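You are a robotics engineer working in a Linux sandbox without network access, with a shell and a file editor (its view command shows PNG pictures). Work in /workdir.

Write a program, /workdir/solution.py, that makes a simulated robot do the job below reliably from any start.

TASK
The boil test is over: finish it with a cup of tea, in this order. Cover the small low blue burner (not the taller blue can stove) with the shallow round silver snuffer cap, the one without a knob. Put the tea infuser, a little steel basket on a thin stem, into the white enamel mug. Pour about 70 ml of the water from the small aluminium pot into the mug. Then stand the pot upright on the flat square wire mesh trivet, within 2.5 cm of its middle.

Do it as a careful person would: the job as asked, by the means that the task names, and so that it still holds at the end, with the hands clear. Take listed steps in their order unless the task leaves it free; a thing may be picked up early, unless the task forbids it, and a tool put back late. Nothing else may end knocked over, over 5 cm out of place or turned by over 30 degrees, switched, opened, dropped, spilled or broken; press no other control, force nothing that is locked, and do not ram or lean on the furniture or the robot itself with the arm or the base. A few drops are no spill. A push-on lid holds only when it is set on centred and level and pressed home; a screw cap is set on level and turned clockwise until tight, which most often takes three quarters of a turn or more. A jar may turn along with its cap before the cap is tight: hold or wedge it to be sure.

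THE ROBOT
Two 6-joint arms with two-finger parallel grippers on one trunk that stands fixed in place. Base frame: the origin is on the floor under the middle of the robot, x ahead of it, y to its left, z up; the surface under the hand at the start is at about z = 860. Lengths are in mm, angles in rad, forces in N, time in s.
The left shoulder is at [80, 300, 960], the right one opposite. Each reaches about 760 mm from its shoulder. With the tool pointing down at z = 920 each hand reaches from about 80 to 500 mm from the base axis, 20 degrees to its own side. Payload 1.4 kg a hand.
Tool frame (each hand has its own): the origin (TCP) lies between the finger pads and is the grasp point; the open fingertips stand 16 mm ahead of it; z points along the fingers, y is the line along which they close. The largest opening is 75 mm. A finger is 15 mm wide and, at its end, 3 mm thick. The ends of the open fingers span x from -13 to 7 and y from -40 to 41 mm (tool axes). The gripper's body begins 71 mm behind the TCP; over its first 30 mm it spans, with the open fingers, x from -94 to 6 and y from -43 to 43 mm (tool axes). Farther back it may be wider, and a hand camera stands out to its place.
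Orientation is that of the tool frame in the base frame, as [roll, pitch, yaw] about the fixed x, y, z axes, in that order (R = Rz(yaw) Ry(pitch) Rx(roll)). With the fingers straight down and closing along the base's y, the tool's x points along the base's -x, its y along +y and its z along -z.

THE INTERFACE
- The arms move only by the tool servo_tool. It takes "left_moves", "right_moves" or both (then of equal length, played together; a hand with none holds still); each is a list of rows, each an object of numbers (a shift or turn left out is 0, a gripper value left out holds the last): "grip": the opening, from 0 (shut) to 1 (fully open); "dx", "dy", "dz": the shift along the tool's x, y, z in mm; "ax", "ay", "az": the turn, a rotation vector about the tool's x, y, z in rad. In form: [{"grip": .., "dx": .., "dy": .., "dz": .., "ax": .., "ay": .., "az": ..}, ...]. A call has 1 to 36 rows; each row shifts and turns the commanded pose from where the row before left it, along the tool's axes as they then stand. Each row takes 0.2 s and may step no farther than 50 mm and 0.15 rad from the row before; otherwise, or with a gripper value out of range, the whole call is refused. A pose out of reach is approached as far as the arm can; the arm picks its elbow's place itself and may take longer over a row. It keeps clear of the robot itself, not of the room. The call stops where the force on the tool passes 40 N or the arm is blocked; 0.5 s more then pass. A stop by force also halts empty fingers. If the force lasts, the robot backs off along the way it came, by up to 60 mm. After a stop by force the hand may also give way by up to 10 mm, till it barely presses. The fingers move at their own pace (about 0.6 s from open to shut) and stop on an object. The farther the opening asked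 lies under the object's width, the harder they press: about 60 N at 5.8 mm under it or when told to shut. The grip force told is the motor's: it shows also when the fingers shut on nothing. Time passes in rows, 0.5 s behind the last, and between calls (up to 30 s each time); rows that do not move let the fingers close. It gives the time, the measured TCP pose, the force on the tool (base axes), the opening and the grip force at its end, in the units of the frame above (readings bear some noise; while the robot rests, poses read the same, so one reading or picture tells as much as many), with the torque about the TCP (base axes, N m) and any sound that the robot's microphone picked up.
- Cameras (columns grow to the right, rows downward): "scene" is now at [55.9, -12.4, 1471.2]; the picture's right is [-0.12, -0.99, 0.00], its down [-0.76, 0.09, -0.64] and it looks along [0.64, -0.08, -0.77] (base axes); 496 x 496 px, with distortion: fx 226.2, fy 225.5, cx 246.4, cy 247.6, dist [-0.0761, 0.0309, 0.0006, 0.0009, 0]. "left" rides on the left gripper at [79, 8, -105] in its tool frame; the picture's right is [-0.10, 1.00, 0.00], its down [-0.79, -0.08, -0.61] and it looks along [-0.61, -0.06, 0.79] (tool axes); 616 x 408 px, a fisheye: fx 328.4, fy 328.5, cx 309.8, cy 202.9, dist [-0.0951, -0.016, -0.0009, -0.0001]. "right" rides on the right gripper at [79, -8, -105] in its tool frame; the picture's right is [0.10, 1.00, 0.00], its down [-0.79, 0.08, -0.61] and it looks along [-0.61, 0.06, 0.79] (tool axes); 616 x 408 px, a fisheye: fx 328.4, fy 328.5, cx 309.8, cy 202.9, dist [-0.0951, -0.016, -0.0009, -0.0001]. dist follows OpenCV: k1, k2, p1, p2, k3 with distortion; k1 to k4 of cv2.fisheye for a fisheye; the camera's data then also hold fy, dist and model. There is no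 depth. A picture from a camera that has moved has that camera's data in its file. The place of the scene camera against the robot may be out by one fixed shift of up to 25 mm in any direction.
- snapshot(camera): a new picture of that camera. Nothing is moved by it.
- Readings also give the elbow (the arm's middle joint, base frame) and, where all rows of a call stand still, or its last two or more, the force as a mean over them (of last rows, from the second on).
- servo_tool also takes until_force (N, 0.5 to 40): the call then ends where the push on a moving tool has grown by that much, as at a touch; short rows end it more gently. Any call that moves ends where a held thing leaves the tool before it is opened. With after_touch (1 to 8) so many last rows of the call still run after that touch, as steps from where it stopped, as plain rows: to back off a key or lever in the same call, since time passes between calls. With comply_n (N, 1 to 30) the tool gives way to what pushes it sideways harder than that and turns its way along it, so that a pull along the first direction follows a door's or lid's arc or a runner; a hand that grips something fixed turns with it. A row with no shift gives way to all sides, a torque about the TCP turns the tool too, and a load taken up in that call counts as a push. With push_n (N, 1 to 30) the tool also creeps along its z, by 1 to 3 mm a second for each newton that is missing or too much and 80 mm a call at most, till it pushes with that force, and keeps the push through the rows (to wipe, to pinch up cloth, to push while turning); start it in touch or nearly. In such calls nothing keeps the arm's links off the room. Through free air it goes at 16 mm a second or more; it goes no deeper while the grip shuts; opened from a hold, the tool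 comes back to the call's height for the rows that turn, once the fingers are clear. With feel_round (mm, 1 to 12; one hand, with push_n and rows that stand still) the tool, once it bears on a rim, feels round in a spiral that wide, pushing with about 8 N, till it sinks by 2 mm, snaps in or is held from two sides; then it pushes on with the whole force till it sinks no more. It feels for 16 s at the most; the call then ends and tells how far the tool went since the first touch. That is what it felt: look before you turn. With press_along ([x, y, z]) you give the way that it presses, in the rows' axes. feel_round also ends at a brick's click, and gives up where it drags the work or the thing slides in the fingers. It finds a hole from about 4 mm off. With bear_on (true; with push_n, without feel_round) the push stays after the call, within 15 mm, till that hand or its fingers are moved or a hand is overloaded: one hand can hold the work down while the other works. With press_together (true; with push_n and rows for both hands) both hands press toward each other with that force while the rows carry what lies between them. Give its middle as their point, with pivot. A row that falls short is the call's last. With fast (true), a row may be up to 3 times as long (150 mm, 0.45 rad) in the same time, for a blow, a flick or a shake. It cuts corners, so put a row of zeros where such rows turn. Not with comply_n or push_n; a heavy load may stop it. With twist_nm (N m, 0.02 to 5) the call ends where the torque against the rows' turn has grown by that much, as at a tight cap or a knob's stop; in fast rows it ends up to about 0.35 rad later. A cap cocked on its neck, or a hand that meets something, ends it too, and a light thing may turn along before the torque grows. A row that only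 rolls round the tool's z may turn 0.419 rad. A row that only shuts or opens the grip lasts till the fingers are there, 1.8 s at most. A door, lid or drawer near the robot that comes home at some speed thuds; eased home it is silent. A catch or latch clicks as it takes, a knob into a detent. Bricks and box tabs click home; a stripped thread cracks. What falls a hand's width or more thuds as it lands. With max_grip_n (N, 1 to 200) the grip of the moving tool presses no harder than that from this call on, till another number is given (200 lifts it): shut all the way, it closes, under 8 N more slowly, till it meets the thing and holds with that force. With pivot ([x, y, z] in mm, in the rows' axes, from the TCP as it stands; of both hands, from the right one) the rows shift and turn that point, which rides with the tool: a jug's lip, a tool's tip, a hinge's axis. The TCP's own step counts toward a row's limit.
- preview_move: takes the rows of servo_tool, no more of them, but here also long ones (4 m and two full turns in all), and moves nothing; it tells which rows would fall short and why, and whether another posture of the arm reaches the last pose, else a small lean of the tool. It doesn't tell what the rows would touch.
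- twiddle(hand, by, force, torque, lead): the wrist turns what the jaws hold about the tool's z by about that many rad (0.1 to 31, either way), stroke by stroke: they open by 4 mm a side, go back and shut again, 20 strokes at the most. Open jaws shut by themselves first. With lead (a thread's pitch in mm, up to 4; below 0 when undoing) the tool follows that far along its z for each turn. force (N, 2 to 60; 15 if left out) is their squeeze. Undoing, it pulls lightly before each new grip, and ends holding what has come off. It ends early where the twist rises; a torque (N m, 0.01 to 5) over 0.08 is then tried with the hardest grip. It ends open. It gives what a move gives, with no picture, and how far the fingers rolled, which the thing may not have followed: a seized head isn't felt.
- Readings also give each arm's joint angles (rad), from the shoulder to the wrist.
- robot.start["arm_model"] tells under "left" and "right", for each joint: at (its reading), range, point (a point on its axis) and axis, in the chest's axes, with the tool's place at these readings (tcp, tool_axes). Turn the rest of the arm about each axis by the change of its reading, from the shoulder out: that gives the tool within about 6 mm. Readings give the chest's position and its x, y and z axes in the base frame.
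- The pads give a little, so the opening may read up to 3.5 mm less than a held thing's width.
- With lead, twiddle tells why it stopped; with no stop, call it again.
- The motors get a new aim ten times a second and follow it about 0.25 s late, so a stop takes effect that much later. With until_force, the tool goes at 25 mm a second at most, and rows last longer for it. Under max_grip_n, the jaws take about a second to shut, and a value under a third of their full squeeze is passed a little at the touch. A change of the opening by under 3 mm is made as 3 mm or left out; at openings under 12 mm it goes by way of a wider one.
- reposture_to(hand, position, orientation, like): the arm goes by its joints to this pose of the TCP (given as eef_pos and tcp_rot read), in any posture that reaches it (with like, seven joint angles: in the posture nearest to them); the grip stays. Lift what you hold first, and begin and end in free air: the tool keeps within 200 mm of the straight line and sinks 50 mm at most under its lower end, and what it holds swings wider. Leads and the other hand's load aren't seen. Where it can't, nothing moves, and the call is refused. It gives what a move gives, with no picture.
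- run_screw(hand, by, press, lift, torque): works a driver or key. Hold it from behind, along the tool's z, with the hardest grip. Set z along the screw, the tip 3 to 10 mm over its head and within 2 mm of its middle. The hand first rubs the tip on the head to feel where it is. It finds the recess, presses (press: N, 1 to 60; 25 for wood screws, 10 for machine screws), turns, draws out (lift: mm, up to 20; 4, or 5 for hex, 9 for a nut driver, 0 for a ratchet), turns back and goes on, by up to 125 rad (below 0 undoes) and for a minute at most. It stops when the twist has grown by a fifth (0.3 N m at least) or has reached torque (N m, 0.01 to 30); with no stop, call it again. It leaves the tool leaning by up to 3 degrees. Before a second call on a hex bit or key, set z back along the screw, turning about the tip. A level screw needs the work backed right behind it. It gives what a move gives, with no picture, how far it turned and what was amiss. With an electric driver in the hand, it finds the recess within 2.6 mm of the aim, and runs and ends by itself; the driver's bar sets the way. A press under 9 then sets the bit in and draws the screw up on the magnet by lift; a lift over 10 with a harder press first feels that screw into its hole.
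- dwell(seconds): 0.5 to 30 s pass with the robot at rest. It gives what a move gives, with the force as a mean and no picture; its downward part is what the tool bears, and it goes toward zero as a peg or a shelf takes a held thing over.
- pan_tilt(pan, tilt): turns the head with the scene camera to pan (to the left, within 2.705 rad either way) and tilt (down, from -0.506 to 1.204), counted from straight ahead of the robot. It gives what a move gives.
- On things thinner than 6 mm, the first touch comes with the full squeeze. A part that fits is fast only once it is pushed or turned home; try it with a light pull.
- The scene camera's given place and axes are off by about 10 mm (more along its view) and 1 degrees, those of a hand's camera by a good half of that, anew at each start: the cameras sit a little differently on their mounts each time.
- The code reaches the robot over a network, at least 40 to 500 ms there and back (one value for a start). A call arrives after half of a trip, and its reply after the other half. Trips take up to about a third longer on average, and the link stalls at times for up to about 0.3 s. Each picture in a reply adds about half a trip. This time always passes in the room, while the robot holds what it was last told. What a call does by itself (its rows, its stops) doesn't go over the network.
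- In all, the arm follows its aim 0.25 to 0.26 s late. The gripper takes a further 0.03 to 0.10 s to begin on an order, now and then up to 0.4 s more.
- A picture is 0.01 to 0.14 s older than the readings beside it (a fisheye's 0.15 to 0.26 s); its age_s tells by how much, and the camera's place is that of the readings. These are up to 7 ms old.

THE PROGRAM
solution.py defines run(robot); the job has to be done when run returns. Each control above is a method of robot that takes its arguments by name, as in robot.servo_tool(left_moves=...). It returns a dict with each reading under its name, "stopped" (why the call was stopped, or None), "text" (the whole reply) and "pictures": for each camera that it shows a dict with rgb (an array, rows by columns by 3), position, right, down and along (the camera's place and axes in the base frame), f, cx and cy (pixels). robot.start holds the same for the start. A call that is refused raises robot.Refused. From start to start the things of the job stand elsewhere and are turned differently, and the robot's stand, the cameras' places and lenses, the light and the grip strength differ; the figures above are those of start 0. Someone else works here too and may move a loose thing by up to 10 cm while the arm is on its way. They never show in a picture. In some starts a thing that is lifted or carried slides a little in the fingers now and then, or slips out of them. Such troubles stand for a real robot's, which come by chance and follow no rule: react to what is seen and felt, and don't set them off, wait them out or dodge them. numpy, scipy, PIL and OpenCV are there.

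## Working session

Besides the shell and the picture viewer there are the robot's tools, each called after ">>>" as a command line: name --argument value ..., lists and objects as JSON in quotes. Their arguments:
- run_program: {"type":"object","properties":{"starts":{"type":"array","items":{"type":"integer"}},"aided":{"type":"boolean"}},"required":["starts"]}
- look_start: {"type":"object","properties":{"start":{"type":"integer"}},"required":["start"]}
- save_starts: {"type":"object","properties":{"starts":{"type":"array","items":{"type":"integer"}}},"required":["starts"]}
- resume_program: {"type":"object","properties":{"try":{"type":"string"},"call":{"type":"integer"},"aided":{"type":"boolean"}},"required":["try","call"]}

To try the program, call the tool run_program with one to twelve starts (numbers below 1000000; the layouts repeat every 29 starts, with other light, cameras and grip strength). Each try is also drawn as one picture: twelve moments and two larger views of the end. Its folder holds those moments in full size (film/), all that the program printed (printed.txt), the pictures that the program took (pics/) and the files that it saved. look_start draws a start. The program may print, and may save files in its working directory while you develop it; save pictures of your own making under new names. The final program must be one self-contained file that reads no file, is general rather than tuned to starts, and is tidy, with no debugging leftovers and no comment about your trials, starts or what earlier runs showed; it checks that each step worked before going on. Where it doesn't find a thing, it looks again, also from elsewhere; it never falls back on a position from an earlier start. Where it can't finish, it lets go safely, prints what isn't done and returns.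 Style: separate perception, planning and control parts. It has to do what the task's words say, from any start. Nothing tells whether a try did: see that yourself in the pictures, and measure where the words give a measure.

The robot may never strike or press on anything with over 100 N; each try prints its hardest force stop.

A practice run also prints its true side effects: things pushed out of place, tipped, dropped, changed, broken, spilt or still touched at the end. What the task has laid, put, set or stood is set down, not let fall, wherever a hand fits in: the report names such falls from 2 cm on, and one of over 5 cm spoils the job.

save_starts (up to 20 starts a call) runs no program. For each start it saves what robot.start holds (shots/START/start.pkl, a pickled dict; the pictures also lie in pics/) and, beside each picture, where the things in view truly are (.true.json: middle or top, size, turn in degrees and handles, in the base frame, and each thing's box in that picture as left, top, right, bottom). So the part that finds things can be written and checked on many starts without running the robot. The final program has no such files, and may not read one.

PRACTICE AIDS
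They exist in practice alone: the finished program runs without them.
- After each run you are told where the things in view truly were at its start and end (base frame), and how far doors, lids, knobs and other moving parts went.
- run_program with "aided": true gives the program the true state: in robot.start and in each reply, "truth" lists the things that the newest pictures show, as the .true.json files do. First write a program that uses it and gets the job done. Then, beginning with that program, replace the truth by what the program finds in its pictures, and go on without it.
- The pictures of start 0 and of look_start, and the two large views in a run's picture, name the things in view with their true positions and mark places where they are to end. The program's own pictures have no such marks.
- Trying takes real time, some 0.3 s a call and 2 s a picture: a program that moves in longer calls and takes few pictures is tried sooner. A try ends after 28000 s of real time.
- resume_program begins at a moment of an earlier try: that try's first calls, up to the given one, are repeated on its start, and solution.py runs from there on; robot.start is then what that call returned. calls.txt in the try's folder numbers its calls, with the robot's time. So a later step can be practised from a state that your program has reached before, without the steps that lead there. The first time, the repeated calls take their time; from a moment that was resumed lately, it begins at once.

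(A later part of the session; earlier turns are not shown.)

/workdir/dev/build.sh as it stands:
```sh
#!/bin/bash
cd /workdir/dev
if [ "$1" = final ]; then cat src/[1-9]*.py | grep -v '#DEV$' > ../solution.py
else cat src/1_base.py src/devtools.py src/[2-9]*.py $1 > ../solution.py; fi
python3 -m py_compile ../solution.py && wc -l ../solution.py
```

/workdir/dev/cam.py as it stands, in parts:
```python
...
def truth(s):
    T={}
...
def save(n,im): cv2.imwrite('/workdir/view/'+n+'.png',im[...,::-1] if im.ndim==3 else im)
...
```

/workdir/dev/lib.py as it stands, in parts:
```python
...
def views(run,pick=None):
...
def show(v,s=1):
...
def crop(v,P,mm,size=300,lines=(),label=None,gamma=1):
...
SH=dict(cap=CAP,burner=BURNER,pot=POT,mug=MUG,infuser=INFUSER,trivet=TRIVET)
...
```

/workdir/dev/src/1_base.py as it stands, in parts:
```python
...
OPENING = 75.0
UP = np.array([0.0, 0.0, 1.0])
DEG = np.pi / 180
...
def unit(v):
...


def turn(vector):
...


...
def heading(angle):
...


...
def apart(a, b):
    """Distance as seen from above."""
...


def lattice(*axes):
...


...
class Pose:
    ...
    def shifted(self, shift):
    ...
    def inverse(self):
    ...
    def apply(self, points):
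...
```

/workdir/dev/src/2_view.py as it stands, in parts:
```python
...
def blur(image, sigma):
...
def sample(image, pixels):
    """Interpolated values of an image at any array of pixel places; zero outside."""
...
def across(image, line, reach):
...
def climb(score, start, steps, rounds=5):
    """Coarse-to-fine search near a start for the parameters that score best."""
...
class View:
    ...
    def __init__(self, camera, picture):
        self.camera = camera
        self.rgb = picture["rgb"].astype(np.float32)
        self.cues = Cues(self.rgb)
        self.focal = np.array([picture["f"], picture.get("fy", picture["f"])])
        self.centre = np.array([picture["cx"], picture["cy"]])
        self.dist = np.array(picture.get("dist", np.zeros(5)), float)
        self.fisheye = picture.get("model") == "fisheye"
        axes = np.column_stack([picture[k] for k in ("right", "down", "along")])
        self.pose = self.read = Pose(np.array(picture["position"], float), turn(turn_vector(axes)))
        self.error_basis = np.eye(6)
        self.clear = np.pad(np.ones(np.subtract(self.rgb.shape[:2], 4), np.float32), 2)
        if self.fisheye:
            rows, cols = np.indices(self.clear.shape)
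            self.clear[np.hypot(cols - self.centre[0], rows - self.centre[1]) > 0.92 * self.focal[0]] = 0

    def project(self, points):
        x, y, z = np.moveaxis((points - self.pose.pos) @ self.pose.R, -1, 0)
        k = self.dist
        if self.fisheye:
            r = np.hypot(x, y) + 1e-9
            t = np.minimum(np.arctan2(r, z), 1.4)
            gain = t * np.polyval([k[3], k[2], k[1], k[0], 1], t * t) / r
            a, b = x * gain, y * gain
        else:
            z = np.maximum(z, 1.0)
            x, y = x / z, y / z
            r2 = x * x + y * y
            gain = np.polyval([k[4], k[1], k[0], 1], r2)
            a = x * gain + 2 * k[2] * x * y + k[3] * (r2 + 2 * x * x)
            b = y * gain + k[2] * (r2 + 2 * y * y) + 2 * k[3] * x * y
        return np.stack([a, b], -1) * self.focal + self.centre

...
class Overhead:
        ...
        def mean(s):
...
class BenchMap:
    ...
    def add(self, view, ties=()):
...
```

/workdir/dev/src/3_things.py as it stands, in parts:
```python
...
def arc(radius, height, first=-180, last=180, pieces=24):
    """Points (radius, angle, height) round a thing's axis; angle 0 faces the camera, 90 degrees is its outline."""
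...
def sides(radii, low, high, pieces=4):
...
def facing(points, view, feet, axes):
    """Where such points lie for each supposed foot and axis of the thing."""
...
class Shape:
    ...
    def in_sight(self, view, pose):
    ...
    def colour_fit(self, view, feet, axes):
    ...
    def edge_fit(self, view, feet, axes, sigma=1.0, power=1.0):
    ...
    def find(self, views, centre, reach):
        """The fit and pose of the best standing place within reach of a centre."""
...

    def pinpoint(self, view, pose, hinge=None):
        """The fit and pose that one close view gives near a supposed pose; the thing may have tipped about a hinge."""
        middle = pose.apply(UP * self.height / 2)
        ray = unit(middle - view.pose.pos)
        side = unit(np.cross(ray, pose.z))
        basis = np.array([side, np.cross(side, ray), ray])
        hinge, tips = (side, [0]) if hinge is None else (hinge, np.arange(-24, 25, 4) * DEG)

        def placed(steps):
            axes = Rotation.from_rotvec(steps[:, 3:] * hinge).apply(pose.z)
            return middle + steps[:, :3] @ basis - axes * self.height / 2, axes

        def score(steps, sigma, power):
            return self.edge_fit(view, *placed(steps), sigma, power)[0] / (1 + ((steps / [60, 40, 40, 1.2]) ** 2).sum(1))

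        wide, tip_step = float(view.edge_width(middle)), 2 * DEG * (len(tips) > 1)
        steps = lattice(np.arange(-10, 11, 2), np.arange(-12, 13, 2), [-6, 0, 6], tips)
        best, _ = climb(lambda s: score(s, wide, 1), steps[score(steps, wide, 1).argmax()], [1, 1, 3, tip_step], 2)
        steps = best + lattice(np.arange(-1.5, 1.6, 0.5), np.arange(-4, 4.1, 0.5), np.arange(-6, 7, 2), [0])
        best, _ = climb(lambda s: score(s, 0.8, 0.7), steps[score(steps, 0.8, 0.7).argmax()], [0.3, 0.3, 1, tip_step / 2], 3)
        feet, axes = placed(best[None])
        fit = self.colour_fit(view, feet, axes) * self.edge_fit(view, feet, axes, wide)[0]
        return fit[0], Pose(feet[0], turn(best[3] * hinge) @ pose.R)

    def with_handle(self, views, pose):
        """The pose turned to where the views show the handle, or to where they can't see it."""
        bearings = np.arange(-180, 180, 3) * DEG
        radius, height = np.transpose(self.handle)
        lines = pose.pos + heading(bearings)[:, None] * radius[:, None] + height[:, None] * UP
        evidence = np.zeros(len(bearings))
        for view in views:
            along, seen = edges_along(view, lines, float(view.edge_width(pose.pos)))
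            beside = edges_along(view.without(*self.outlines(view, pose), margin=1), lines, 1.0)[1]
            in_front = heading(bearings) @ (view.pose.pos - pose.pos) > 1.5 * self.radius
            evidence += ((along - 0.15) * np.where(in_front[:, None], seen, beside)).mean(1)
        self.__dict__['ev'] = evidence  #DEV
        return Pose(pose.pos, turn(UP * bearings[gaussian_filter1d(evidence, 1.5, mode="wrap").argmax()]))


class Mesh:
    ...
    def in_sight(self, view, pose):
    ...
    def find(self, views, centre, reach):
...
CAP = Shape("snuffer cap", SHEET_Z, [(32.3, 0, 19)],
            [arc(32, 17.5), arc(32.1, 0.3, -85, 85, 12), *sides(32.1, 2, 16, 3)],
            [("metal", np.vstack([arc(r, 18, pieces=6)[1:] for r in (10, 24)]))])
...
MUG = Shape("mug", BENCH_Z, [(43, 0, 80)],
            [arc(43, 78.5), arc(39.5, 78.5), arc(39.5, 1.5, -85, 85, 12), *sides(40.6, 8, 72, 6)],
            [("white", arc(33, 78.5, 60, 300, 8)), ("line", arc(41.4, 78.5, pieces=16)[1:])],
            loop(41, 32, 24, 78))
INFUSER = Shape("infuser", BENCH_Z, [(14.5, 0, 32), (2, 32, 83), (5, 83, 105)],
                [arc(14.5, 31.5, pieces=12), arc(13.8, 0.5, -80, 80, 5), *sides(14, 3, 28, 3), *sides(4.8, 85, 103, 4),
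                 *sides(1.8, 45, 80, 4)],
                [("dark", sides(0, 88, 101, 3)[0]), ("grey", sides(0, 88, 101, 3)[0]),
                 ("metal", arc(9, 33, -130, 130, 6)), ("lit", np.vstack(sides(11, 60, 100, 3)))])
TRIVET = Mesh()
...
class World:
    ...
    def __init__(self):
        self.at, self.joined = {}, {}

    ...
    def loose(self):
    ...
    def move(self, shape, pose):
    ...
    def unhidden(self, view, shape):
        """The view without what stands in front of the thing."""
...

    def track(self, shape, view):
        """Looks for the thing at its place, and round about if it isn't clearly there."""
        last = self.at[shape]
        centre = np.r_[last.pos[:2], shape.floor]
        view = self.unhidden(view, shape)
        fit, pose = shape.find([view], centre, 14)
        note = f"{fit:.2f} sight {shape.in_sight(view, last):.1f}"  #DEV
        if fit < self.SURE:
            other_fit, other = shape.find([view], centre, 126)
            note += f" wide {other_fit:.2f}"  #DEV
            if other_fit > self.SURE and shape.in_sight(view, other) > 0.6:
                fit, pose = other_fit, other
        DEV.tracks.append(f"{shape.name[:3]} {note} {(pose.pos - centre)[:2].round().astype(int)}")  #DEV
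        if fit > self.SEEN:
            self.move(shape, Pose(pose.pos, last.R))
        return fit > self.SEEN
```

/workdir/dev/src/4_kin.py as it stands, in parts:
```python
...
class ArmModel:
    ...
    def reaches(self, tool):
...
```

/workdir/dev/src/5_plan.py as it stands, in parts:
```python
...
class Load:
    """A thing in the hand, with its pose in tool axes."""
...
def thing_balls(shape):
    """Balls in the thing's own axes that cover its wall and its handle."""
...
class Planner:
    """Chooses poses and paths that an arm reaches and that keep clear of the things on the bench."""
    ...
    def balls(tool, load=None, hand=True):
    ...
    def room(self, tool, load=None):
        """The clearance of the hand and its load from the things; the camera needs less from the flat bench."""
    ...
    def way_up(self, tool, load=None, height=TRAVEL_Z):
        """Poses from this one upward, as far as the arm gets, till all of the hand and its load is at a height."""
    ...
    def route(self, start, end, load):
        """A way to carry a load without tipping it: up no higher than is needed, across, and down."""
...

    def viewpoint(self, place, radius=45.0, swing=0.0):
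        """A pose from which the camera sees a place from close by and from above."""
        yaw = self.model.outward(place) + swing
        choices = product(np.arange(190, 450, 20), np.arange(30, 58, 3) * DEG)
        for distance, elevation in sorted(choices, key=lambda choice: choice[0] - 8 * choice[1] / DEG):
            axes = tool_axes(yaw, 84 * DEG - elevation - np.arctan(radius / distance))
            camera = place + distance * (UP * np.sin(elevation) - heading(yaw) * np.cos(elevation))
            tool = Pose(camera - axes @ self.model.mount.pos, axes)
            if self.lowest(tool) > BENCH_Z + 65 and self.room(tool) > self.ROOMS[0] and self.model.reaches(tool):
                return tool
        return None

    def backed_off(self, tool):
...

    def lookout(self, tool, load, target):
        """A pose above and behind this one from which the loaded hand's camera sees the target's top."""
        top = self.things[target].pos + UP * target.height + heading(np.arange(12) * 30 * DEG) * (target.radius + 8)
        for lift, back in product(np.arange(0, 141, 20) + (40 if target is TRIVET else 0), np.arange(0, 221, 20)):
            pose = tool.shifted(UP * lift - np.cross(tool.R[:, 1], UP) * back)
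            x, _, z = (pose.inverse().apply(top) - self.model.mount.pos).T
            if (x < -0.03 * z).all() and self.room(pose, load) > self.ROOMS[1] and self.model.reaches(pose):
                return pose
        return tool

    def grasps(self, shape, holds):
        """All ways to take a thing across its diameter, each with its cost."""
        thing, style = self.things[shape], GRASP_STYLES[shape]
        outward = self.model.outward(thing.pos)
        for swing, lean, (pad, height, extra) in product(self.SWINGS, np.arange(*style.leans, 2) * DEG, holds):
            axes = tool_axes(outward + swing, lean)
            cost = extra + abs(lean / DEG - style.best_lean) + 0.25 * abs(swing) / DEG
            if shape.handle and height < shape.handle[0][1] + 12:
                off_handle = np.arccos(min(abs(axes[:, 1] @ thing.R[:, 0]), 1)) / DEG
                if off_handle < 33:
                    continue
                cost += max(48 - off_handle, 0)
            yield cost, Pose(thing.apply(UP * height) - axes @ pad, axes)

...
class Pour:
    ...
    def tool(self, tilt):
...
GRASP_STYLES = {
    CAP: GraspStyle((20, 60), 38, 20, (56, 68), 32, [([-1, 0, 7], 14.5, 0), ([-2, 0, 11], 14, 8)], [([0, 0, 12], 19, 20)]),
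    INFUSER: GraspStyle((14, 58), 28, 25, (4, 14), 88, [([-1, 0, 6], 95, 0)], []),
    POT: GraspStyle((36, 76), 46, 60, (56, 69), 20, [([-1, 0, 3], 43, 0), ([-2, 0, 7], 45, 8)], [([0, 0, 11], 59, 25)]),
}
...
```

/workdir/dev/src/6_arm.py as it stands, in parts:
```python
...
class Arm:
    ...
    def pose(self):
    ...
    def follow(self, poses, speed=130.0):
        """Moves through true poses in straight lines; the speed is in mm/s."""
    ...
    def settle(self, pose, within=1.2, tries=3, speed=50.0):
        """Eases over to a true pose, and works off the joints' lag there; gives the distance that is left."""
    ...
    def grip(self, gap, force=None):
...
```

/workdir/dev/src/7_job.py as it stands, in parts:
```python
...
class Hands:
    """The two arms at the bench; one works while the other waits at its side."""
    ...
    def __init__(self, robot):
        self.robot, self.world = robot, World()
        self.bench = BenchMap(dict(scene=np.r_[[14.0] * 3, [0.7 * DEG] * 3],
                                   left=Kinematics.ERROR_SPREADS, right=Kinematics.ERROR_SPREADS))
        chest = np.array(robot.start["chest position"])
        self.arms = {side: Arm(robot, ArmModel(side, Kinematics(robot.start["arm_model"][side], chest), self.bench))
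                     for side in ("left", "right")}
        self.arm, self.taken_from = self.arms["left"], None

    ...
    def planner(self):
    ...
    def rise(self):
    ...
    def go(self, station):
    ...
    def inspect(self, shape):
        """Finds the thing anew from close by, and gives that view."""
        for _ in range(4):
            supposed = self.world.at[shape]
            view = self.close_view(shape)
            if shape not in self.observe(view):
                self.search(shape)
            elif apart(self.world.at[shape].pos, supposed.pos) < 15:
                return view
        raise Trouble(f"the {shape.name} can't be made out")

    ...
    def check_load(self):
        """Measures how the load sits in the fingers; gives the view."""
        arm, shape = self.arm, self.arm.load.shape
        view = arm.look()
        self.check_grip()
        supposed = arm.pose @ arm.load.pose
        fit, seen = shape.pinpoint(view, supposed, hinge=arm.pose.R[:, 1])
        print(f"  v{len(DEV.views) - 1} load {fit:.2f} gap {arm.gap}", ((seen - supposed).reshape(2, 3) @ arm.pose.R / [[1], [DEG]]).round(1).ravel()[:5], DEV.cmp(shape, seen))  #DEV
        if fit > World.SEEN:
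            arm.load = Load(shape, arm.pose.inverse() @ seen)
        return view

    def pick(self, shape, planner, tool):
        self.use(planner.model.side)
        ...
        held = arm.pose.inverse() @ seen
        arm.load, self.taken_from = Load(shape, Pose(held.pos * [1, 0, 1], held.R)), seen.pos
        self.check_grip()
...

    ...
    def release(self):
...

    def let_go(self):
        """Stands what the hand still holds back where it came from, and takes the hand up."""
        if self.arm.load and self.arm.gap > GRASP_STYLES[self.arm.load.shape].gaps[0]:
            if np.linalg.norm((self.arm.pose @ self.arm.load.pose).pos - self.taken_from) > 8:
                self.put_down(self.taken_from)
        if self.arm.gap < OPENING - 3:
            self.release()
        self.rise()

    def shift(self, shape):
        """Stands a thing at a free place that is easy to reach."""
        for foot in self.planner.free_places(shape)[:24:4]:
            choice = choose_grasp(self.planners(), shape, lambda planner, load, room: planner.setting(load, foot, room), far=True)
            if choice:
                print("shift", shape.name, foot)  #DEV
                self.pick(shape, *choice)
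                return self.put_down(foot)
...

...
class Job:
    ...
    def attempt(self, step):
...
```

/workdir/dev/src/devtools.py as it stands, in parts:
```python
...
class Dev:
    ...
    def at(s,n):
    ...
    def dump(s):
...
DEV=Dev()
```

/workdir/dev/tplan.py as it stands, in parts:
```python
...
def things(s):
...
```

```bash
cd /workdir; cat runs/008*/log.txt | cut -c1-260
```

```text
== find the things 0 0
mount left 0.95 [  83.31    3.26 -103.59]
mount right 0.99 [ 74.17  -5.99 -96.69]
 v1 left True 441 666 [ -4.4 -11.1  -9.4   0.1  -0.8  -1.6] 5
 v2 left True 746 1043 [ 1.   3.3 -0.   0.5  0.3 -0.1] 4
 v3 left True 604 1116 [-0.9 -1.5  0.1  0.1  0.  -0.2] 1
 v4 left True 1244 2122 [-0.7  0.5  0.4 -0.1 -0.2 -0. ] 1
 v5 left True 1287 1959 [-0.3 -0.2  0.2  0.  -0.  -0.2] 1
 v6 right True 1604 2372 [-1.4 -4.4  2.2  0.5  2.8 -2.5] 3
 v7 right True 1486 2178 [-1.3  0.7  1.1 -0.1 -0.1  0.1] 1
 v8 right True 905 1645 [-1.   5.1 -2.2  0.2  0.4  0.1] 7
 v9 right True 1239 2327 [-0.7  0.1 -0.9  0.1  0.1 -0.1] 1
 v10 right True 1056 1695 [0.4 0.5 0.4 0.1 0.1 0.1] 1
  search mug 0.56 [ 371. -208.  860.]
  search pot 0.68 [675.  -96.5 861.5]
  search burner 0.76 [604.5 -15.  861.5]
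  search snuffer cap 0.56 [607.   93.5 861.5]
  search infuser 0.64 [481.5  35.  860. ]
  search trivet 0.80 [493. -25. 860.]
== cover the burner 43 67.3
 v11 right True 864 1387 [ 0.9 -0.8 -0.1 -0.1  0.1 -0. ] 1
  v11 mug 0.00 sight 0.0 wide 0.00 [-14 -14] | pot 0.69 sight 0.7 [0 0] | bur 0.88 sight 0.9 [1 0] | snu 0.62 sight 1.0 [-1 -2] | inf 0.32 sight 0.4 wide 0.32 [1 4] | tri 0.00 sight 0.0 wide 0.22 [14 14]
pick snuffer cap c49 left lean 44 swing 0 (24, 6)
  v12 ready 0.65 [-3.55  1.59  1.78] vs truth [-2.6 -6.4  1.8] tilt 0.0/0
  shut 64.2 [ 0.06 -0.2  -0.38] lag [ 1.07  0.64 -4.41] vs truth [-2.6 -6.4  1.8] tilt 0.0/0
  v13 load 0.64 gap 64.2 [-1.9  1.2  2.7 -0.  -2. ] vs truth [ 1.4 -5.8  3. ] tilt 1.3/1
  v14 load 0.56 gap 64.2 [ 3.8 -0.3 -5.   0.   1.7] vs truth [-5.2 -4.5  4.1] tilt 3.1/4
  v14 mug 0.00 sight 0.4 wide 0.11 [-14 -14] | pot 0.31 sight 0.6 wide 0.51 [ 54 -82] | bur 0.00 sight 0.4 wide 0.08 [-14 -14] | inf 0.06 sight 0.2 wide 0.14 [  3 -11] | tri 0.57 sight 0.8 [ 0 -5]
  v15 load 0.53 gap 64.2 [ -7.8  -3.8  -2.7  -0.  -17. ] vs truth [-6.1 -7.2 10.5] tilt 14.5/3
  v15 mug 0.10 sight 0.4 wide 0.14 [  6 -20] | pot 0.00 sight 0.5 wide 0.30 [-14 -14] | bur 0.69 sight 0.7 [-4  0] | inf 0.06 sight 0.2 wide 0.13 [14 -3] | tri 0.61 sight 0.8 [0 1]
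  v16 load 0.55 gap 64.2 [-0.4  0.1  0.4  0.  -0.5] vs truth [-5.7 -7.6 10.5] tilt 15.0/3
  burner 0.54 [ 1.15 -1.72  1.08] vs truth [ -1.4 -10.2   0.6] tilt 0.0/0
SETBACK 83 something is under the snuffer cap
SETBACK 83 the snuffer cap can't be set down there as it is held
SETBACK 83 the snuffer cap can't be set down there as it is held
SETBACK 83 the snuffer cap can't be set down there as it is held
SETBACK 83 the snuffer cap can't be set down there as it is held
Not done: cover the burner; put the infuser into the mug; pour the water and stand the pot on the trivet (the snuffer cap can't be set down there as it is held)
SETBACK 83 the snuffer cap can't be set down there as it is held
SETBACK 83 the snuffer cap can't be set down there as it is held
SETBACK 83 the snuffer cap can't be set down there as it is held
SETBACK 83 the snuffer cap can't be set down there as it is held
SETBACK 83 the snuffer cap can't be set down there as it is held
Traceback (most recent call last):
  File "solution.py", line 151, in run
    try: main(s.wrap(robot))
         ~~~~^^^^^^^^^^^^^^^
  File "solution.py", line 1671, in run
    job.attempt(lambda: job.hands.go(Hands.PARK))
    ~~~~~~~~~~~^^^^^^^^^^^^^^^^^^^^^^^^^^^^^^^^^^
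  File "solution.py", line 1571, in attempt
    self.hands.let_go()
    ~~~~~~~~~~~~~~~~~^^
  File "solution.py", line 1523, in let_go
    self.put_down(self.taken_from)
    ~~~~~~~~~~~~~^^^^^^^^^^^^^^^^^
  File "solution.py", line 1514, in put_down
    self.carry(self.over(foot))
               ~~~~~~~~~^^^^^^
  File "solution.py", line 1492, in over
    return self.setting(foot).shifted(UP * GRASP_STYLES[self.arm.load.shape].descent)
           ~~~~~~~~~~~~^^^^^^
  File "solution.py", line 1488, in setting
    raise Setback(f"the {self.arm.load.shape.name} can't be set down there as it is held")
<run_path>.Setback: the snuffer cap can't be set down there as it is held
```

```bash
cd /workdir/dev; wc -l src/*; cat >> lib.py <<'E'
def over(v,S,p,size=300,mm=None,label=None,gamma=.8):
    return crop(v,p.apply(UP*S.height/2),mm or max(S.radius*1.45,S.height*.62),size,[facing(l,v,p.pos[None],p.z) for l in S.lines],label,gamma)
BY={S.name:S for S in SH.values()}
E
cat > t3.py <<'E'
from lib import *
V=views('008*')
save('a',np.vstack([np.hstack([cv2.resize(show(V[i]),(420,278)) for i in (12,13,14,15)]),np.hstack([over(V[12],CAP,Pose(np.array([602.4,93.6,863.3]),np.eye(3)),420)[60:360]]+[over(V[i],CAP,V[i].tool@V[i+1].held,420)[60:360] for i in (13,14,15)])]))
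E
python3 t3.py
```

```text
  109 src/1_base.py
  315 src/2_view.py
  353 src/3_things.py
  108 src/4_kin.py
  260 src/5_plan.py
   95 src/6_arm.py
  387 src/7_job.py
   46 src/devtools.py
 1673 total
```

View /workdir/view/a.png

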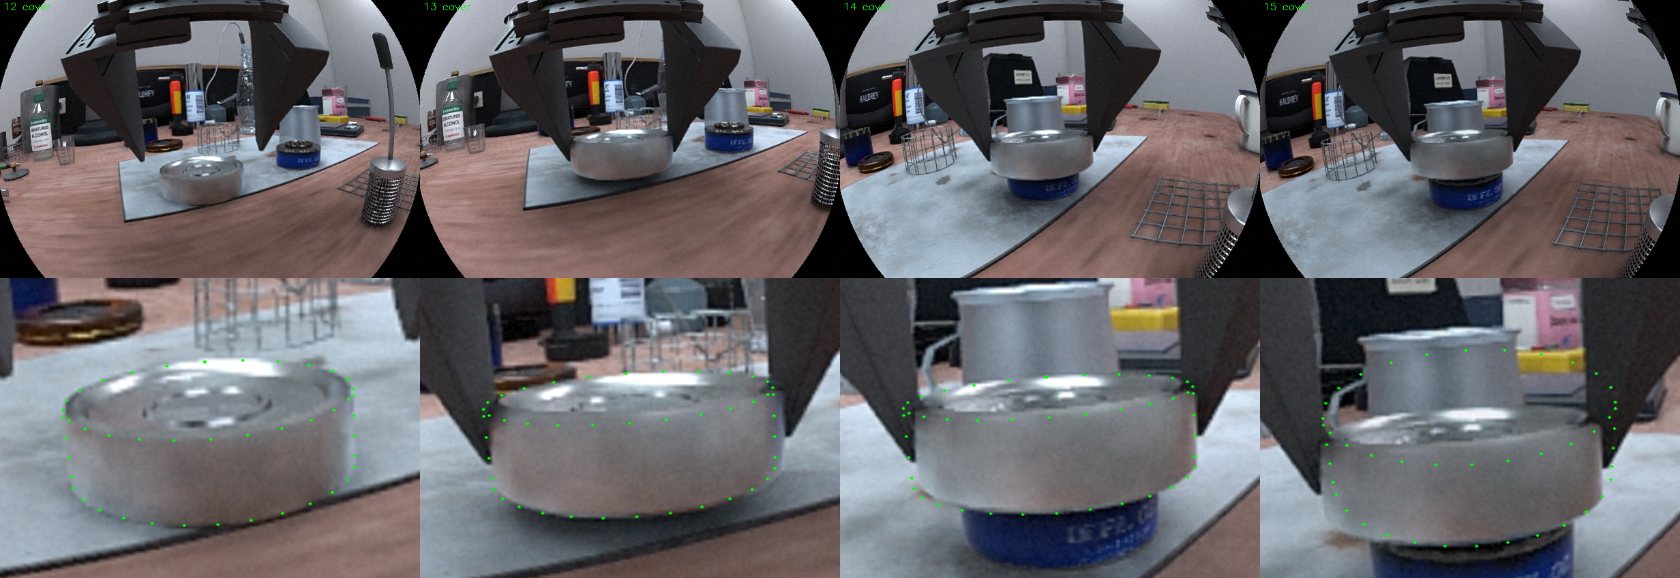

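```bash
cd /workdir/dev; python3 - <<'E'
p='/workdir/dev/src/2_view.py';s=open(p).read()
a=s.index("        self.clear = np.pad(");b=s.index("    def project(")
s=s[:a]+'''        self.clear = self.field()

    def field(self):
        """Which pixels the lens fills."""
        field = np.pad(np.ones(np.subtract(self.rgb.shape[:2], 4), np.float32), 2)
        if self.fisheye:
            rows, cols = np.indices(field.shape)
            field[np.hypot(cols - self.centre[0], rows - self.centre[1]) > 0.92 * self.focal[0]] = 0
        return field

    def whole(self):
        view = copy(self)
        view.clear = self.field()
        return view

'''+s[b:]
open(p,'w').write(s)
p='/workdir/dev/src/3_things.py';s=open(p).read()
a=s.index("    def pinpoint(");b=s.index("    def with_handle(")
s=s[:a]+'''    def pinpoint(self, view, pose, hinge=None):
        """The fit and pose that one close view gives near a supposed pose.

        A thing in the hand can't have moved along the hinge, the line between the pads, but may have tipped about it.
        """
        middle = pose.apply(UP * self.height / 2)
        ray = unit(middle - view.pose.pos)
        side = unit(np.cross(ray, pose.z)) if hinge is None else hinge
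        basis = np.array([side, np.cross(side, ray), ray])
        spacing = np.array([1, 1, 3, 0 if hinge is None else 3 * DEG])
        counts = (10, 10, 2, 0) if hinge is None else (2, 16, 5, 9)

        def placed(steps):
            axes = Rotation.from_rotvec(steps[:, 3:] * side).apply(pose.z)
            return middle + steps[:, :3] @ basis - axes * self.height / 2, axes

        def score(steps, sigma=0.8):
            surprise = np.linalg.norm(steps / [12, 12, 12, 12 * DEG], axis=1) ** 2
            return self.edge_fit(view, *placed(steps), sigma, 0.75)[0] * (1 - 0.2 * surprise / (1 + surprise))

        grid = lattice(*(np.arange(-n, n + 1) for n in counts)) * spacing
        starts = [np.zeros(4), *grid[score(grid, 1.5).argsort()[-6:]]]
        best, _ = max((climb(score, start, spacing / 2, 3) for start in starts), key=lambda one: one[1])
        feet, axes = placed(best[None])
        fit = self.colour_fit(view, feet, axes) * self.edge_fit(view, feet, axes, 1.5)[0]
        return fit[0], Pose(feet[0], turn(best[3] * side) @ pose.R)

'''+s[b:]
open(p,'w').write(s)
E
cat > t3.py <<'E'
from lib import *
from dataclasses import replace
V=views('008*');U=views('007*');I=np.eye(3)
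D=[(U[i],Pose(np.array([623,164.5,862]),I),None) for i in (15,16)]+[(V[i],Pose(np.array([604,93,862]),I),None) for i in (11,12)]+[(V[i].whole(),V[i].tool@V[13].held,V[i].tool.R[:,1]) for i in (13,14,15)]
S=replace(CAP,lines=[arc(31.5,19,95,265,12),arc(32,18.5,-85,85,10),arc(32.1, 0.3, -85, 85, 12), *sides(32.2, 2, 16, 5)])
def strength(v,line,p):
    px=v.project(facing(line,v,p.pos[None],p.z));g=np.abs(across(np.log(blur(v.cues.rgb,.6)+.1),px,.7)).mean(-1);s=sample(v.clear,(px[:,1:]+px[:,:-1])/2);return (np.sqrt(g)*s).sum()
t=time.time()
P=[S.pinpoint(*d) for d in D];print(time.time()-t)
for (f,p),d in zip(P,D): print(round(f,2),(p-d[1])/[1,1,1,DEG,DEG,DEG])
P=[p for f,p in P]
def best(fn,opts): return opts[np.argmax([sum(strength(d[0],l,p) for d,p in zip(D,P) for l in fn(*o)) for o in opts])]
print(best(lambda r,z:[arc(r,z,95,265,20)],lattice(np.arange(29,33,.25),np.arange(16.5,20.1,.25))),best(lambda r,z:[arc(r,z,-85,85,20)],lattice(np.arange(29,33,.25),np.arange(16.5,20.6,.25))),best(lambda r,z:[arc(r,z,-85,85,20)],lattice(np.arange(31,35,.25),np.arange(-1,3,.25))),best(lambda r:sides(r,2,16,5),lattice(np.arange(28.5,36,.1))))
save('a',np.hstack([over(D[i][0],S,P[i],340)[40:300] for i in (1,3,4,5,6)]))
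E
python3 t3.py
```

```text
2.438288927078247
0.76 [ 0.97  0.12 -0.08  0.    0.    0.  ]
0.77 [ 0.98 -0.27 -0.54  0.    0.    0.  ]
0.7 [ 1.14 -0.87 -0.09  0.    0.    0.  ]
0.74 [0.19 0.46 0.   0.   0.   0.  ]
0.61 [ 0.44 -0.32 -0.88  0.13  0.35 -0.  ]
0.58 [-0.03 -0.58 -1.14  0.29  0.24 -0.  ]
0.57 [ 0.28 -0.97 -0.99  0.    0.    0.  ]
[31.25 19.  ] [29.25 19.  ] [31.5  0. ] [32.4]
```

View /workdir/view/a.png

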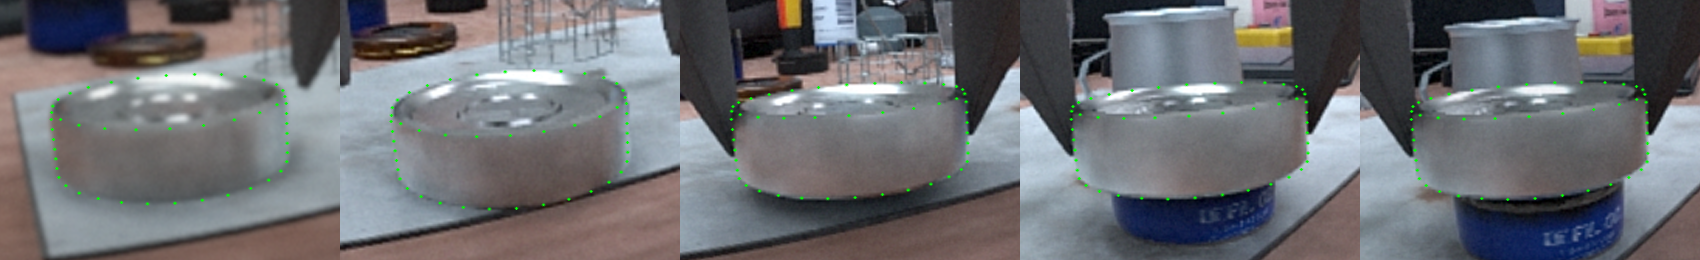

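```bash
cd /workdir/dev; cat > ed.py <<'E'
class F:
    def __init__(s,n):
        import glob; s.p=glob.glob(f'/workdir/dev/src/{n}*')[0]; s.s=open(s.p).read()
    def rep(s,a,b):
        assert s.s.count(a)==1,(s.s.count(a),a); s.s=s.s.replace(a,b); open(s.p,'w').write(s.s); return s
    def cut(s,a,b,new):
        i=s.s.index(a);j=s.s.index(b,i+1) if b else len(s.s); s.s=s.s[:i]+new+s.s[j:]; open(s.p,'w').write(s.s); return s
E
python3 - <<'E'
from ed import F
f=F(3)
f.rep("[arc(32, 17.5), arc(32.1, 0.3, -85, 85, 12), *sides(32.1, 2, 16, 3)]","[arc(31.3, 19, 95, 265, 12), arc(30.3, 19, -85, 85, 10), arc(31.8, 0, -85, 85, 12), *sides(32.3, 2, 16, 5)]")
f.cut("    def track(",None,'''    def track(self, shape, view):
        """Looks for the thing at its place, and round about if it should show there but doesn't; tells if it shows."""
        last = self.at[shape]
        centre = np.r_[last.pos[:2], shape.floor]
        view = self.unhidden(view, shape)
        if shape.in_sight(view, last) < 0.6:
            return False
        fit, pose = shape.find([view], centre, 14)
        note = f"{fit:.2f}"  #DEV
        if fit < self.SURE:
            other_fit, other = shape.find([view], centre, 126)
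            note += f" sight {shape.in_sight(view, last):.1f} wide {other_fit:.2f}"  #DEV
            if other_fit > max(self.SURE, 1.6 * fit) and shape.in_sight(view, other) > 0.7:
                fit, pose = other_fit, other
        DEV.tracks.append(f"{shape.name[:3]} {note} {(pose.pos - centre)[:2].round().astype(int)}")  #DEV
        moved = apart(pose.pos, centre)
        if fit < self.SEEN or moved > 15:
            self.doubtful.add(shape)
        from_above = unit(view.pose.pos - centre)[2] > 0.45 and apart(view.pose.pos, centre) < 300
        if fit > self.SEEN and (moved > 10 and fit > self.SURE or from_above):
            self.move(shape, Pose(pose.pos, pose.R if shape is TRIVET else last.R))
        return fit > self.SEEN


''')
f.rep("self.at, self.joined = {}, {}","self.at, self.joined, self.doubtful = {}, {}, set()")
f=F(5)
f.cut("    def lookout(","    def grasps(",'''    def lookout(self, tool, load, target):
        """A pose above and behind this one from which the hand's camera sees the target's top past the load."""
        def slopes(points):
            x, _, z = (points - self.model.mount.pos).T
            return x / np.maximum(z, 1)

        top = self.things[target].pos + UP * target.height + heading(np.arange(12) * 30 * DEG) * target.radius
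        hidden = -0.5 if load.shape is INFUSER else slopes(load.pose.apply(thing_balls(load.shape)[:, :3])).max()
        choices = []
        for lift, back in product(np.arange(0, 121, 20), np.arange(0, 201, 20)):
            pose = tool.shifted(UP * lift - np.cross(tool.R[:, 1], UP) * back)
            if self.room(pose, load) > self.ROOMS[1] - 5 * (lift + back == 0) and self.model.reaches(pose):
                seen = slopes(pose.inverse().apply(top))
                choices.append((((seen > hidden + 0.02) & (seen < -0.06)).mean() - (lift + back) / 600, pose))
        return max(choices, key=lambda choice: choice[0], default=(0, tool))[1]

''')
f=F(7)
f.rep("shape.pinpoint(view, supposed, hinge","shape.pinpoint(view.whole(), supposed, hinge")
f.rep('''supposed.pos) < 15:
                return view''','''supposed.pos) < 15:
                self.world.doubtful.discard(shape)
                return view''')
f.rep("self.taken_from = Load(shape, Pose(held.pos * [1, 0, 1], held.R)), seen.pos","self.taken_at = Load(shape, Pose(held.pos * [1, 0, 1], held.R)), tool")
f.rep("self.arm, self.taken_from =","self.arm, self.taken_at =")
f.cut("    def let_go(","    def shift(",'''    def let_go(self):
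        """Stands what the hand still holds back where it came from, and takes the hand up."""
        arm, load = self.arm, self.arm.load
        if load and arm.gap > GRASP_STYLES[load.shape].gaps[0]:
            centres, radii = Planner.balls(self.taken_at, load, hand=False)
            tool = self.taken_at.shifted(UP * max(load.shape.floor - (centres[:, 2] - radii).min(), 0))
            if apart(arm.pose.pos, tool.pos) > 10:
                arm.follow(self.planner.route(arm.pose, tool, load) or self.planner.high_route(arm.pose, tool, load), 60)
            arm.settle(tool, tries=1)
        if load:
            self.world.doubtful.add(load.shape)
        if arm.gap < OPENING - 3:
            self.release()
        self.rise()

''')
f.rep('''                self.hands.let_go()
''','''                self.hands.let_go()
                for shape in self.world.doubtful.intersection(self.world.loose()):
                    self.hands.inspect(shape)
''')
F(5).rep("    def viewpoint(",'''    def high_route(self, start, end, load):
        return self.way_up(start, load)[1:] + self.way_up(end, load)[::-1]

    def viewpoint(''')
E
./build.sh; cat > lg.sh <<'E'
#!/bin/bash
for d in /workdir/runs/$1*; do echo "#### $(basename $d)"; sed -n '/== cover/,$p' $d/log.txt | grep -v '^ v[0-9]* .* True' | sed 's/  */ /g;s/\[ /[/g;s/ \]/]/g' | cut -c1-${2:-200}; done
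E
chmod +x lg.sh
```

```text
1710 ../solution.py
```

>>> run_program --starts '[14]' --aided true

```text
start 14: the program ran to its end; ended at 487 s after 294 calls; force stops 0; side effects: none; picture: runs/009_start14/film.png
truly, at the start (base frame, mm): silver snuffer cap middle [605.0, 100.0, 871.0], turned -156.0 degrees; small blue burner middle [606.0, -8.0, 873.0], turned -84.0 degrees; steel tea infuser middle [482.0, 40.0, 912.0], turned 85.0 degrees; enamel mug middle [388.0, -198.0, 900.0], turned 31.0 degrees; aluminium pot middle [683.0, -88.0, 891.0], turned -88.0 degrees; mesh trivet top top [495.0, -20.0, 862.0], turned -90.0 degrees; scale power button middle [669.0, -232.0, 876.0], slid to -0.0 (shut 0.0, open 2.0); scale tare button middle [693.0, -315.0, 876.0], slid to -0.0 (shut 0.0, open 2.0); black digital scale middle [736.0, -257.0, 869.0], turned -74.0 degrees; white bottle cap middle [740.0, -395.0, 867.0], turned -90.0 degrees; green long lighter middle [619.0, 413.0, 870.0], turned -86.0 degrees; square mesh trivet middle [495.0, -20.0, 861.0], turned -90.0 degrees; teaspoon middle [605.0, -550.0, 867.0], turned -87.0 degrees; aluminium heat sheet middle [694.0, -20.0, 861.0], turned -90.0 degrees; aluminium pot lid middle [745.0, 355.0, 870.0], turned -90.0 degrees; dark weighing dish middle [853.0, -231.0, 875.0], turned -90.0 degrees
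truly, at the end (base frame, mm): silver snuffer cap middle [609.0, -10.0, 879.0], turned -179.0 degrees; steel tea infuser middle [380.0, -184.0, 916.0], turned 67.0 degrees; enamel mug middle [386.0, -190.0, 900.0], turned 33.0 degrees; aluminium pot middle [683.0, -88.0, 891.0], turned -88.0 degrees; mesh trivet top top [495.0, -20.0, 862.0], turned -90.0 degrees; square mesh trivet middle [495.0, -20.0, 861.0], turned -90.0 degrees; aluminium heat sheet middle [694.0, -20.0, 861.0], turned -90.0 degrees; small mesh pot stand middle [739.0, 19.0, 880.0], turned -62.0 degrees; scale power button middle [669.0, -232.0, 876.0], slid to -0.0 (shut 0.0, open 2.0); lighter trigger middle [617.0, 440.0, 881.0], slid to -0.0 (shut 0.0, open 3.0); green long lighter middle [619.0, 413.0, 870.0], turned -86.0 degrees; black digital scale middle [736.0, -257.0, 869.0], turned -74.0 degrees; flat brown burner middle [815.0, 85.0, 867.0], turned -30.0 degrees; scale tare button middle [693.0, -315.0, 876.0], slid to -0.0 (shut 0.0, open 2.0); thermometer probe middle [856.0, -128.0, 981.0], turned -90.0 degrees; clear water bottle middle [852.0, -121.0, 958.0], turned -90.0 degrees
truly, parts that move: scale power button slides from 0 (shut) to 2 (open) mm: -0 at the start, -0 to -0 on the way, -0 at the end; scale tare button slides from 0 (shut) to 2 (open) mm: -0 at the start, -0 to -0 on the way, -0 at the end; thermometer power button slides from 0 (shut) to 2 (open) mm: -0 at the start, -0 to -0 on the way, -0 at the end; stopwatch start button slides from 0 (shut) to 2 (open) mm: -0 at the start, -0 to -0 on the way, -0 at the end; lighter trigger slides from 0 (shut) to 3 (open) mm: -0 at the start, -0 to -0 on the way, -0 at the end; stopwatch reset button slides from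 0 (shut) to 2 (open) mm: -0 at the start, -0 to -0 on the way, -0 at the end
CRASH Traceback (most recent call last):
  File "solution.py", line 151, in run
    try: main(s.wrap(robot))
         ~~~~^^^^^^^^^^^^^^^
  File "solution.py", line 1708, in run
    job.attempt(lambda: job.hands.go(Hands.PARK))
    ~~~~~~~~~~~^^^^^^^^^^^^^^^^^^^^^^^^^^^^^^^^^^
  File "solution.py", line 1608, in attempt
    self.hands.inspect(shape)
    ~~~~~~~~~~~~~~~~~~^^^^^^^
  File "solution.py", line 1447, in inspect
    raise Trouble(f"the {shape.name} can't be made out")
<run_path>.Trouble: the snuffer cap can't be made out
```

```bash
cd /workdir; dev/lg.sh 009
```

```text
#### 009_start14
== cover the burner 43 65.4
 v11 pot 0.65 [0 0] | bur 0.86 [0 0] | snu 0.67 [-7 -6]
pick snuffer cap c49 left lean 42 swing 0 (24, 4)
 v12 ready 0.67 [4.35 4.95 0.31] vs truth [-0.6 -8. 0.3] tilt 0.0/0
 shut 64.2 [0. 1.09 -2.31] lag [-1.79 0.32 -1.94] vs truth [-0.6 -9. 0.3] tilt 0.0/0
 v13 load 0.65 gap 64.2 [0.3 -0.2 -1.2 0. 0.] vs truth [-1.9 -8.6 1.2] tilt 0.2/0
 v14 load 0.69 gap 64.2 [-0.1 -0.1 -0.5 0. 0.] vs truth [-2.2 -7.6 1.] tilt 0.3/0
 v14 bur 0.91 [0 -2] | tri 0.73 [0 12]
 v15 load 0.64 gap 64.2 [0.3 0. -0.2 0. 0.] vs truth [-3. -8. 0.2] tilt 0.3/0
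 v15 bur 0.89 [0 0]
 v16 load 0.63 gap 64.2 [0. 0. 0. 0. 0.] vs truth [-3. -8.1 0.2] tilt 0.3/0
 burner 0.90 [-0.92 1.34 1.01] vs truth [-3.4 -7.7 0.5] tilt 0.0/0
 down [2.99 -1.44 4.17] lag [-7.89 4.79 -19.34]
 v17 load 0.64 gap 64.2 [0.2 -0.2 0.1 0. 0.] vs truth [-3.6 -7.4 0.5] tilt 1.1/1
 v18 pot 0.66 [2 -2] | snu 0.59 [6 -4]
 END [8.6 -4. 0.] cap [609.0, -10.0, 879.0] yaw -179.0 tilt 0 z [870.0, 889.0] burner [609.0, -10.0, 873.0] yaw -84.0 tilt 0 z [862.0, 884.0]
== put the infuser into the mug 95 133.1
 v19 mug 0.72 [-4 0] | pot 0.61 [0 1] | inf 0.64 [-1 1] | tri 0.56 [0 -11]
 v20 mug 0.72 [0 0] | pot 0.63 [1 0] | snu 0.00 sight 0.6 wide 0.39 [-14 -14] | inf 0.70 [2 -2] | tri 0.75 [1 0]
pick infuser c104 right lean 28 swing 0 (24, 0)
 v21 ready 0.67 [-0.19 3.11 -0.24] vs truth [-0.7 -3.9 0.3] tilt 0.0/0
 shut 9.9 [0.25 0.86 -6.58] lag [-0.21 -0.14 1.29] vs truth [-0.7 -4.9 -0.7] tilt 0.0/1
 v22 load 0.47 gap 9.9 [1.8 -0.4 -6.8 -0. 1.9] vs truth [-3.2 -6.5 5.] tilt 2.4/1
 v23 load 0.66 gap 9.9 [-1.5 0.2 4.2 0. -3.] vs truth [-9. -2.9 1.3] tilt 2.9/2
 v23 mug 0.27 sight 0.7 wide 0.27 [-8 -6] | tri 0.58 [-4 -2]
 v24 load 0.60 gap 9.9 [-2.4 -0.1 2.4 -0. -3.] vs truth [-7.5 -3.5 1.7] tilt 5.7/2
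 v24 tri 0.63 [-2 0]
 down [0.46 0.22 0.98] lag [-0.6 -0.83 -2.89]
 v25 load 0.59 gap 9.9 [-0.2 0.2 -0.7 -0. -0.4] vs truth [-9.5 -4.4 1.3] tilt 0.9/3
 v26 mug 0.00 sight 0.9 wide 0.12 [-14 -14] | pot 0.73 [-2 2]
 search mug 0.43 [369.5 -201.5 860.]
 v31 mug 0.27 sight 0.9 wide 0.27 [-1 -5] | pot 0.77 [-2 2]
 search mug 0.42 [369. -202. 860.]
 v36 mug 0.27 sight 0.9 wide 0.27 [0 -4] | pot 0.74 [-2 2]
 search mug 0.41 [369.5 -203. 860.]
 v41 mug 0.19 sight 0.9 wide 0.19 [4 -4] | pot 0.74 [-3 1]
 search mug 0.42 [368.5 -201. 860.]
Not done: put the infuser into the mug; pour the water and stand the pot on the trivet (the mug can't be made out)
 v46 mug 0.32 sight 0.9 wide 0.32 [0 -4] | pot 0.74 [-2 1]
 v47 pot 0.76 [-2 2]
 search snuffer cap 0.46 [611. -16.5 861.5]
 v52 pot 0.64 [1 -2] | snu 0.00 sight 0.7 wide 0.37 [-14 -14]
 search snuffer cap 0.47 [610.5 -18. 861.5]
 v57 pot 0.77 [0 2]
 search snuffer cap 0.49 [611. -17. 861.5]
 v62 pot 0.64 [0 -2] | snu 0.00 sight 0.7 wide 0.37 [-14 -14]
 search snuffer cap 0.48 [611. -16.5 861.5]
Traceback (most recent call last):
 File "solution.py", line 151, in run
 try: main(s.wrap(robot))
 ~~~~^^^^^^^^^^^^^^^
 File "solution.py", line 1708, in run
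 job.attempt(lambda: job.hands.go(Hands.PARK))
 ~~~~~~~~~~~^^^^^^^^^^^^^^^^^^^^^^^^^^^^^^^^^^
 File "solution.py", line 1608, in attempt
 self.hands.inspect(shape)
 ~~~~~~~~~~~~~~~~~~^^^^^^^
 File "solution.py", line 1447, in inspect
 raise Trouble(f"the {shape.name} can't be made out")
<run_path>.Trouble: the snuffer cap can't be made out
```

```bash
cd /workdir/dev; sed -n 104,108p ../runs/009*/calls.txt | cut -c1-300; cat > t3.py <<'E'
from lib import *
V={v.i:v for v in views('009*',lambda i,d:i in(11,18,21,22,23,24,25,26,31,46))}
for i,v in V.items(): print(i,v.truth['mug']['centre'],v.tool.pos)
save('a',grid([show(V[i],.62) for i in (11,21,22,23,24,25,26,31)],4))
E
python3 t3.py
```

```text
104 149.9 s servo_tool
105 154.6 s servo_tool
106 155.4 s servo_tool
107 156.2 s servo_tool
108 156.9 s servo_tool
11 [388.0, -198.0, 900.0] [544.79  53.34 961.99]
18 [388.0, -198.0, 900.0] [569.1    1.43 977.78]
21 [388.0, -198.0, 900.0] [461.79  19.88 992.51]
22 [388.0, -198.0, 900.0] [476.82  33.06 967.57]
23 [388.0, -198.0, 900.0] [ 316.31 -215.18 1060.82]
24 [388.0, -198.0, 900.0] [ 374.5  -195.84 1039.34]
25 [388.0, -198.0, 900.0] [ 377.28 -194.65  957.34]
26 [386.0, -190.0, 900.0] [ 346.16 -208.13  999.08]
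31 [386.0, -190.0, 900.0] [ 345.03 -203.88  996.87]
46 [386.0, -190.0, 900.0] [ 344.83 -203.39  997.28]
```

View /workdir/view/a.png

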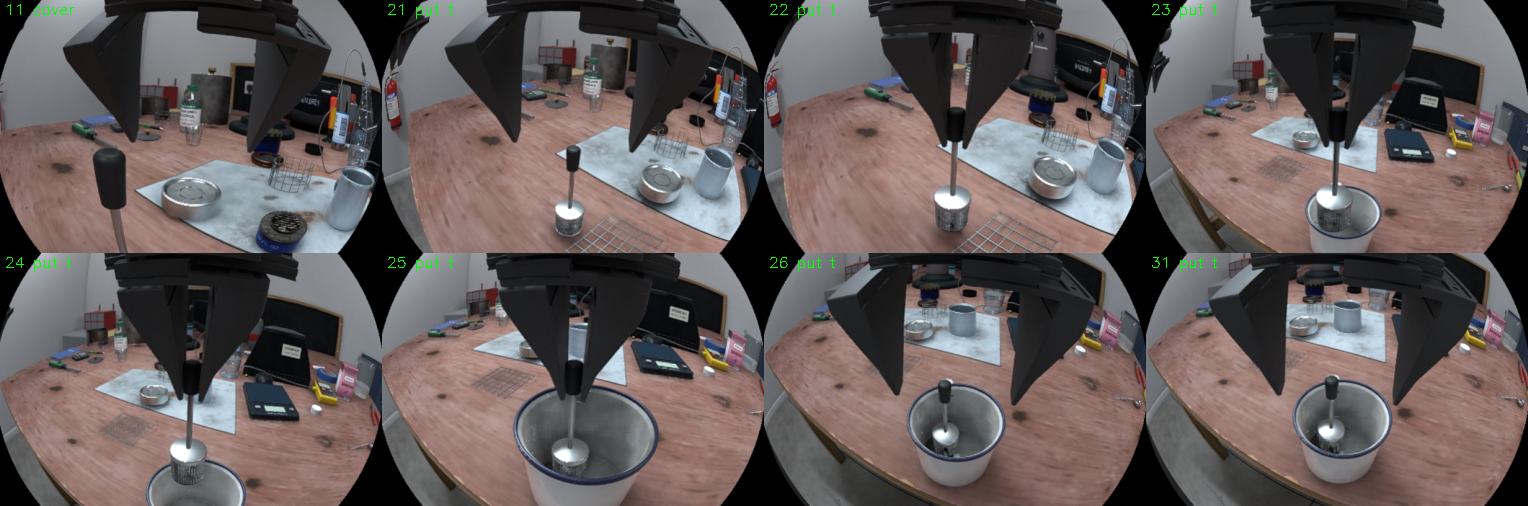

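```bash
cd /workdir/dev; python3 - <<'E'
from ed import F
f=F(3)
f.rep('[("white", arc(33, 78.5, 60, 300, 8)), ("line"','[("grey", arc(33, 78.5, 60, 300, 8)), ("line"')
f.rep("blue=blue, grey=grey, white=white, dark","blue=blue, grey=grey, dark")
f.rep("        centre = np.r_[last.pos[:2], shape.floor]\n","        centre = last.pos\n")
f=F(7)
f.rep("CAP_SEAT, MUG_FLOOR = 3.5, 4.0","CAP_SEAT, MUG_FLOOR = 8.0, 3.5")
f.rep('''        arm.grip(OPENING)
        arm.settle(self.planner.backed_off(arm.pose) or arm.pose, tries=0)
''','''        arm.grip(arm.gap + 15)
        arm.settle(self.planner.backed_off(arm.pose) or arm.pose, tries=0)
        arm.grip(OPENING)
''')
f.rep("    job.attempt(lambda: job.hands.go(Hands.PARK))","    job.hands.let_go()\n    job.hands.go(Hands.PARK)")
F(5).rep("(56, 68), 32,","(56, 68), 28,")
f=F(6)
f.rep('''            if self.stopped:
''','''            DEV.lag.append((self.side, [self.kin.inverse(c)[0] for c in commands[first:first + 36]], self.q, DEV.t, bool(self.load), DEV.calls, (self.command - self.read)[:3], self.read.pos))  #DEV
            if self.stopped:
''')
f=F('dev');f.rep("s.tracks=[]","s.tracks=[]; s.lag=[]").rep("        pickle.dump(out,","        pickle.dump(s.lag,open('lag.pkl','wb'));pickle.dump(out,")
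E
cat > t3.py <<'E'
from lib import *
for v in views('009*',lambda i,d:i in(19,20,23,26,31)):
    f,p=MUG.find([v],np.array([370,-203,860.]),20);print(v.i,f,p.pos,[sample(v.cues.classes[n],v.project(facing(q,v,p.pos[None],UP))).mean() for n,q in MUG.colours])
E
python3 t3.py; ./build.sh
```

```text
19 0.7407684226182524 [ 367.  -208.5  860. ] [np.float32(1.0), np.float32(0.6818053)]
20 0.7423540929238368 [ 369.  -209.5  860. ] [np.float32(1.0), np.float32(0.7231781)]
23 0.6464986837934722 [ 364. -209.  860.] [np.float32(1.0), np.float32(0.5599246)]
26 0.686276068758199 [ 364.5 -201.5  860. ] [np.float32(1.0), np.float32(0.56955576)]
31 0.6877069737858531 [ 364.5 -201.5  860. ] [np.float32(1.0), np.float32(0.60665816)]
1713 ../solution.py
```

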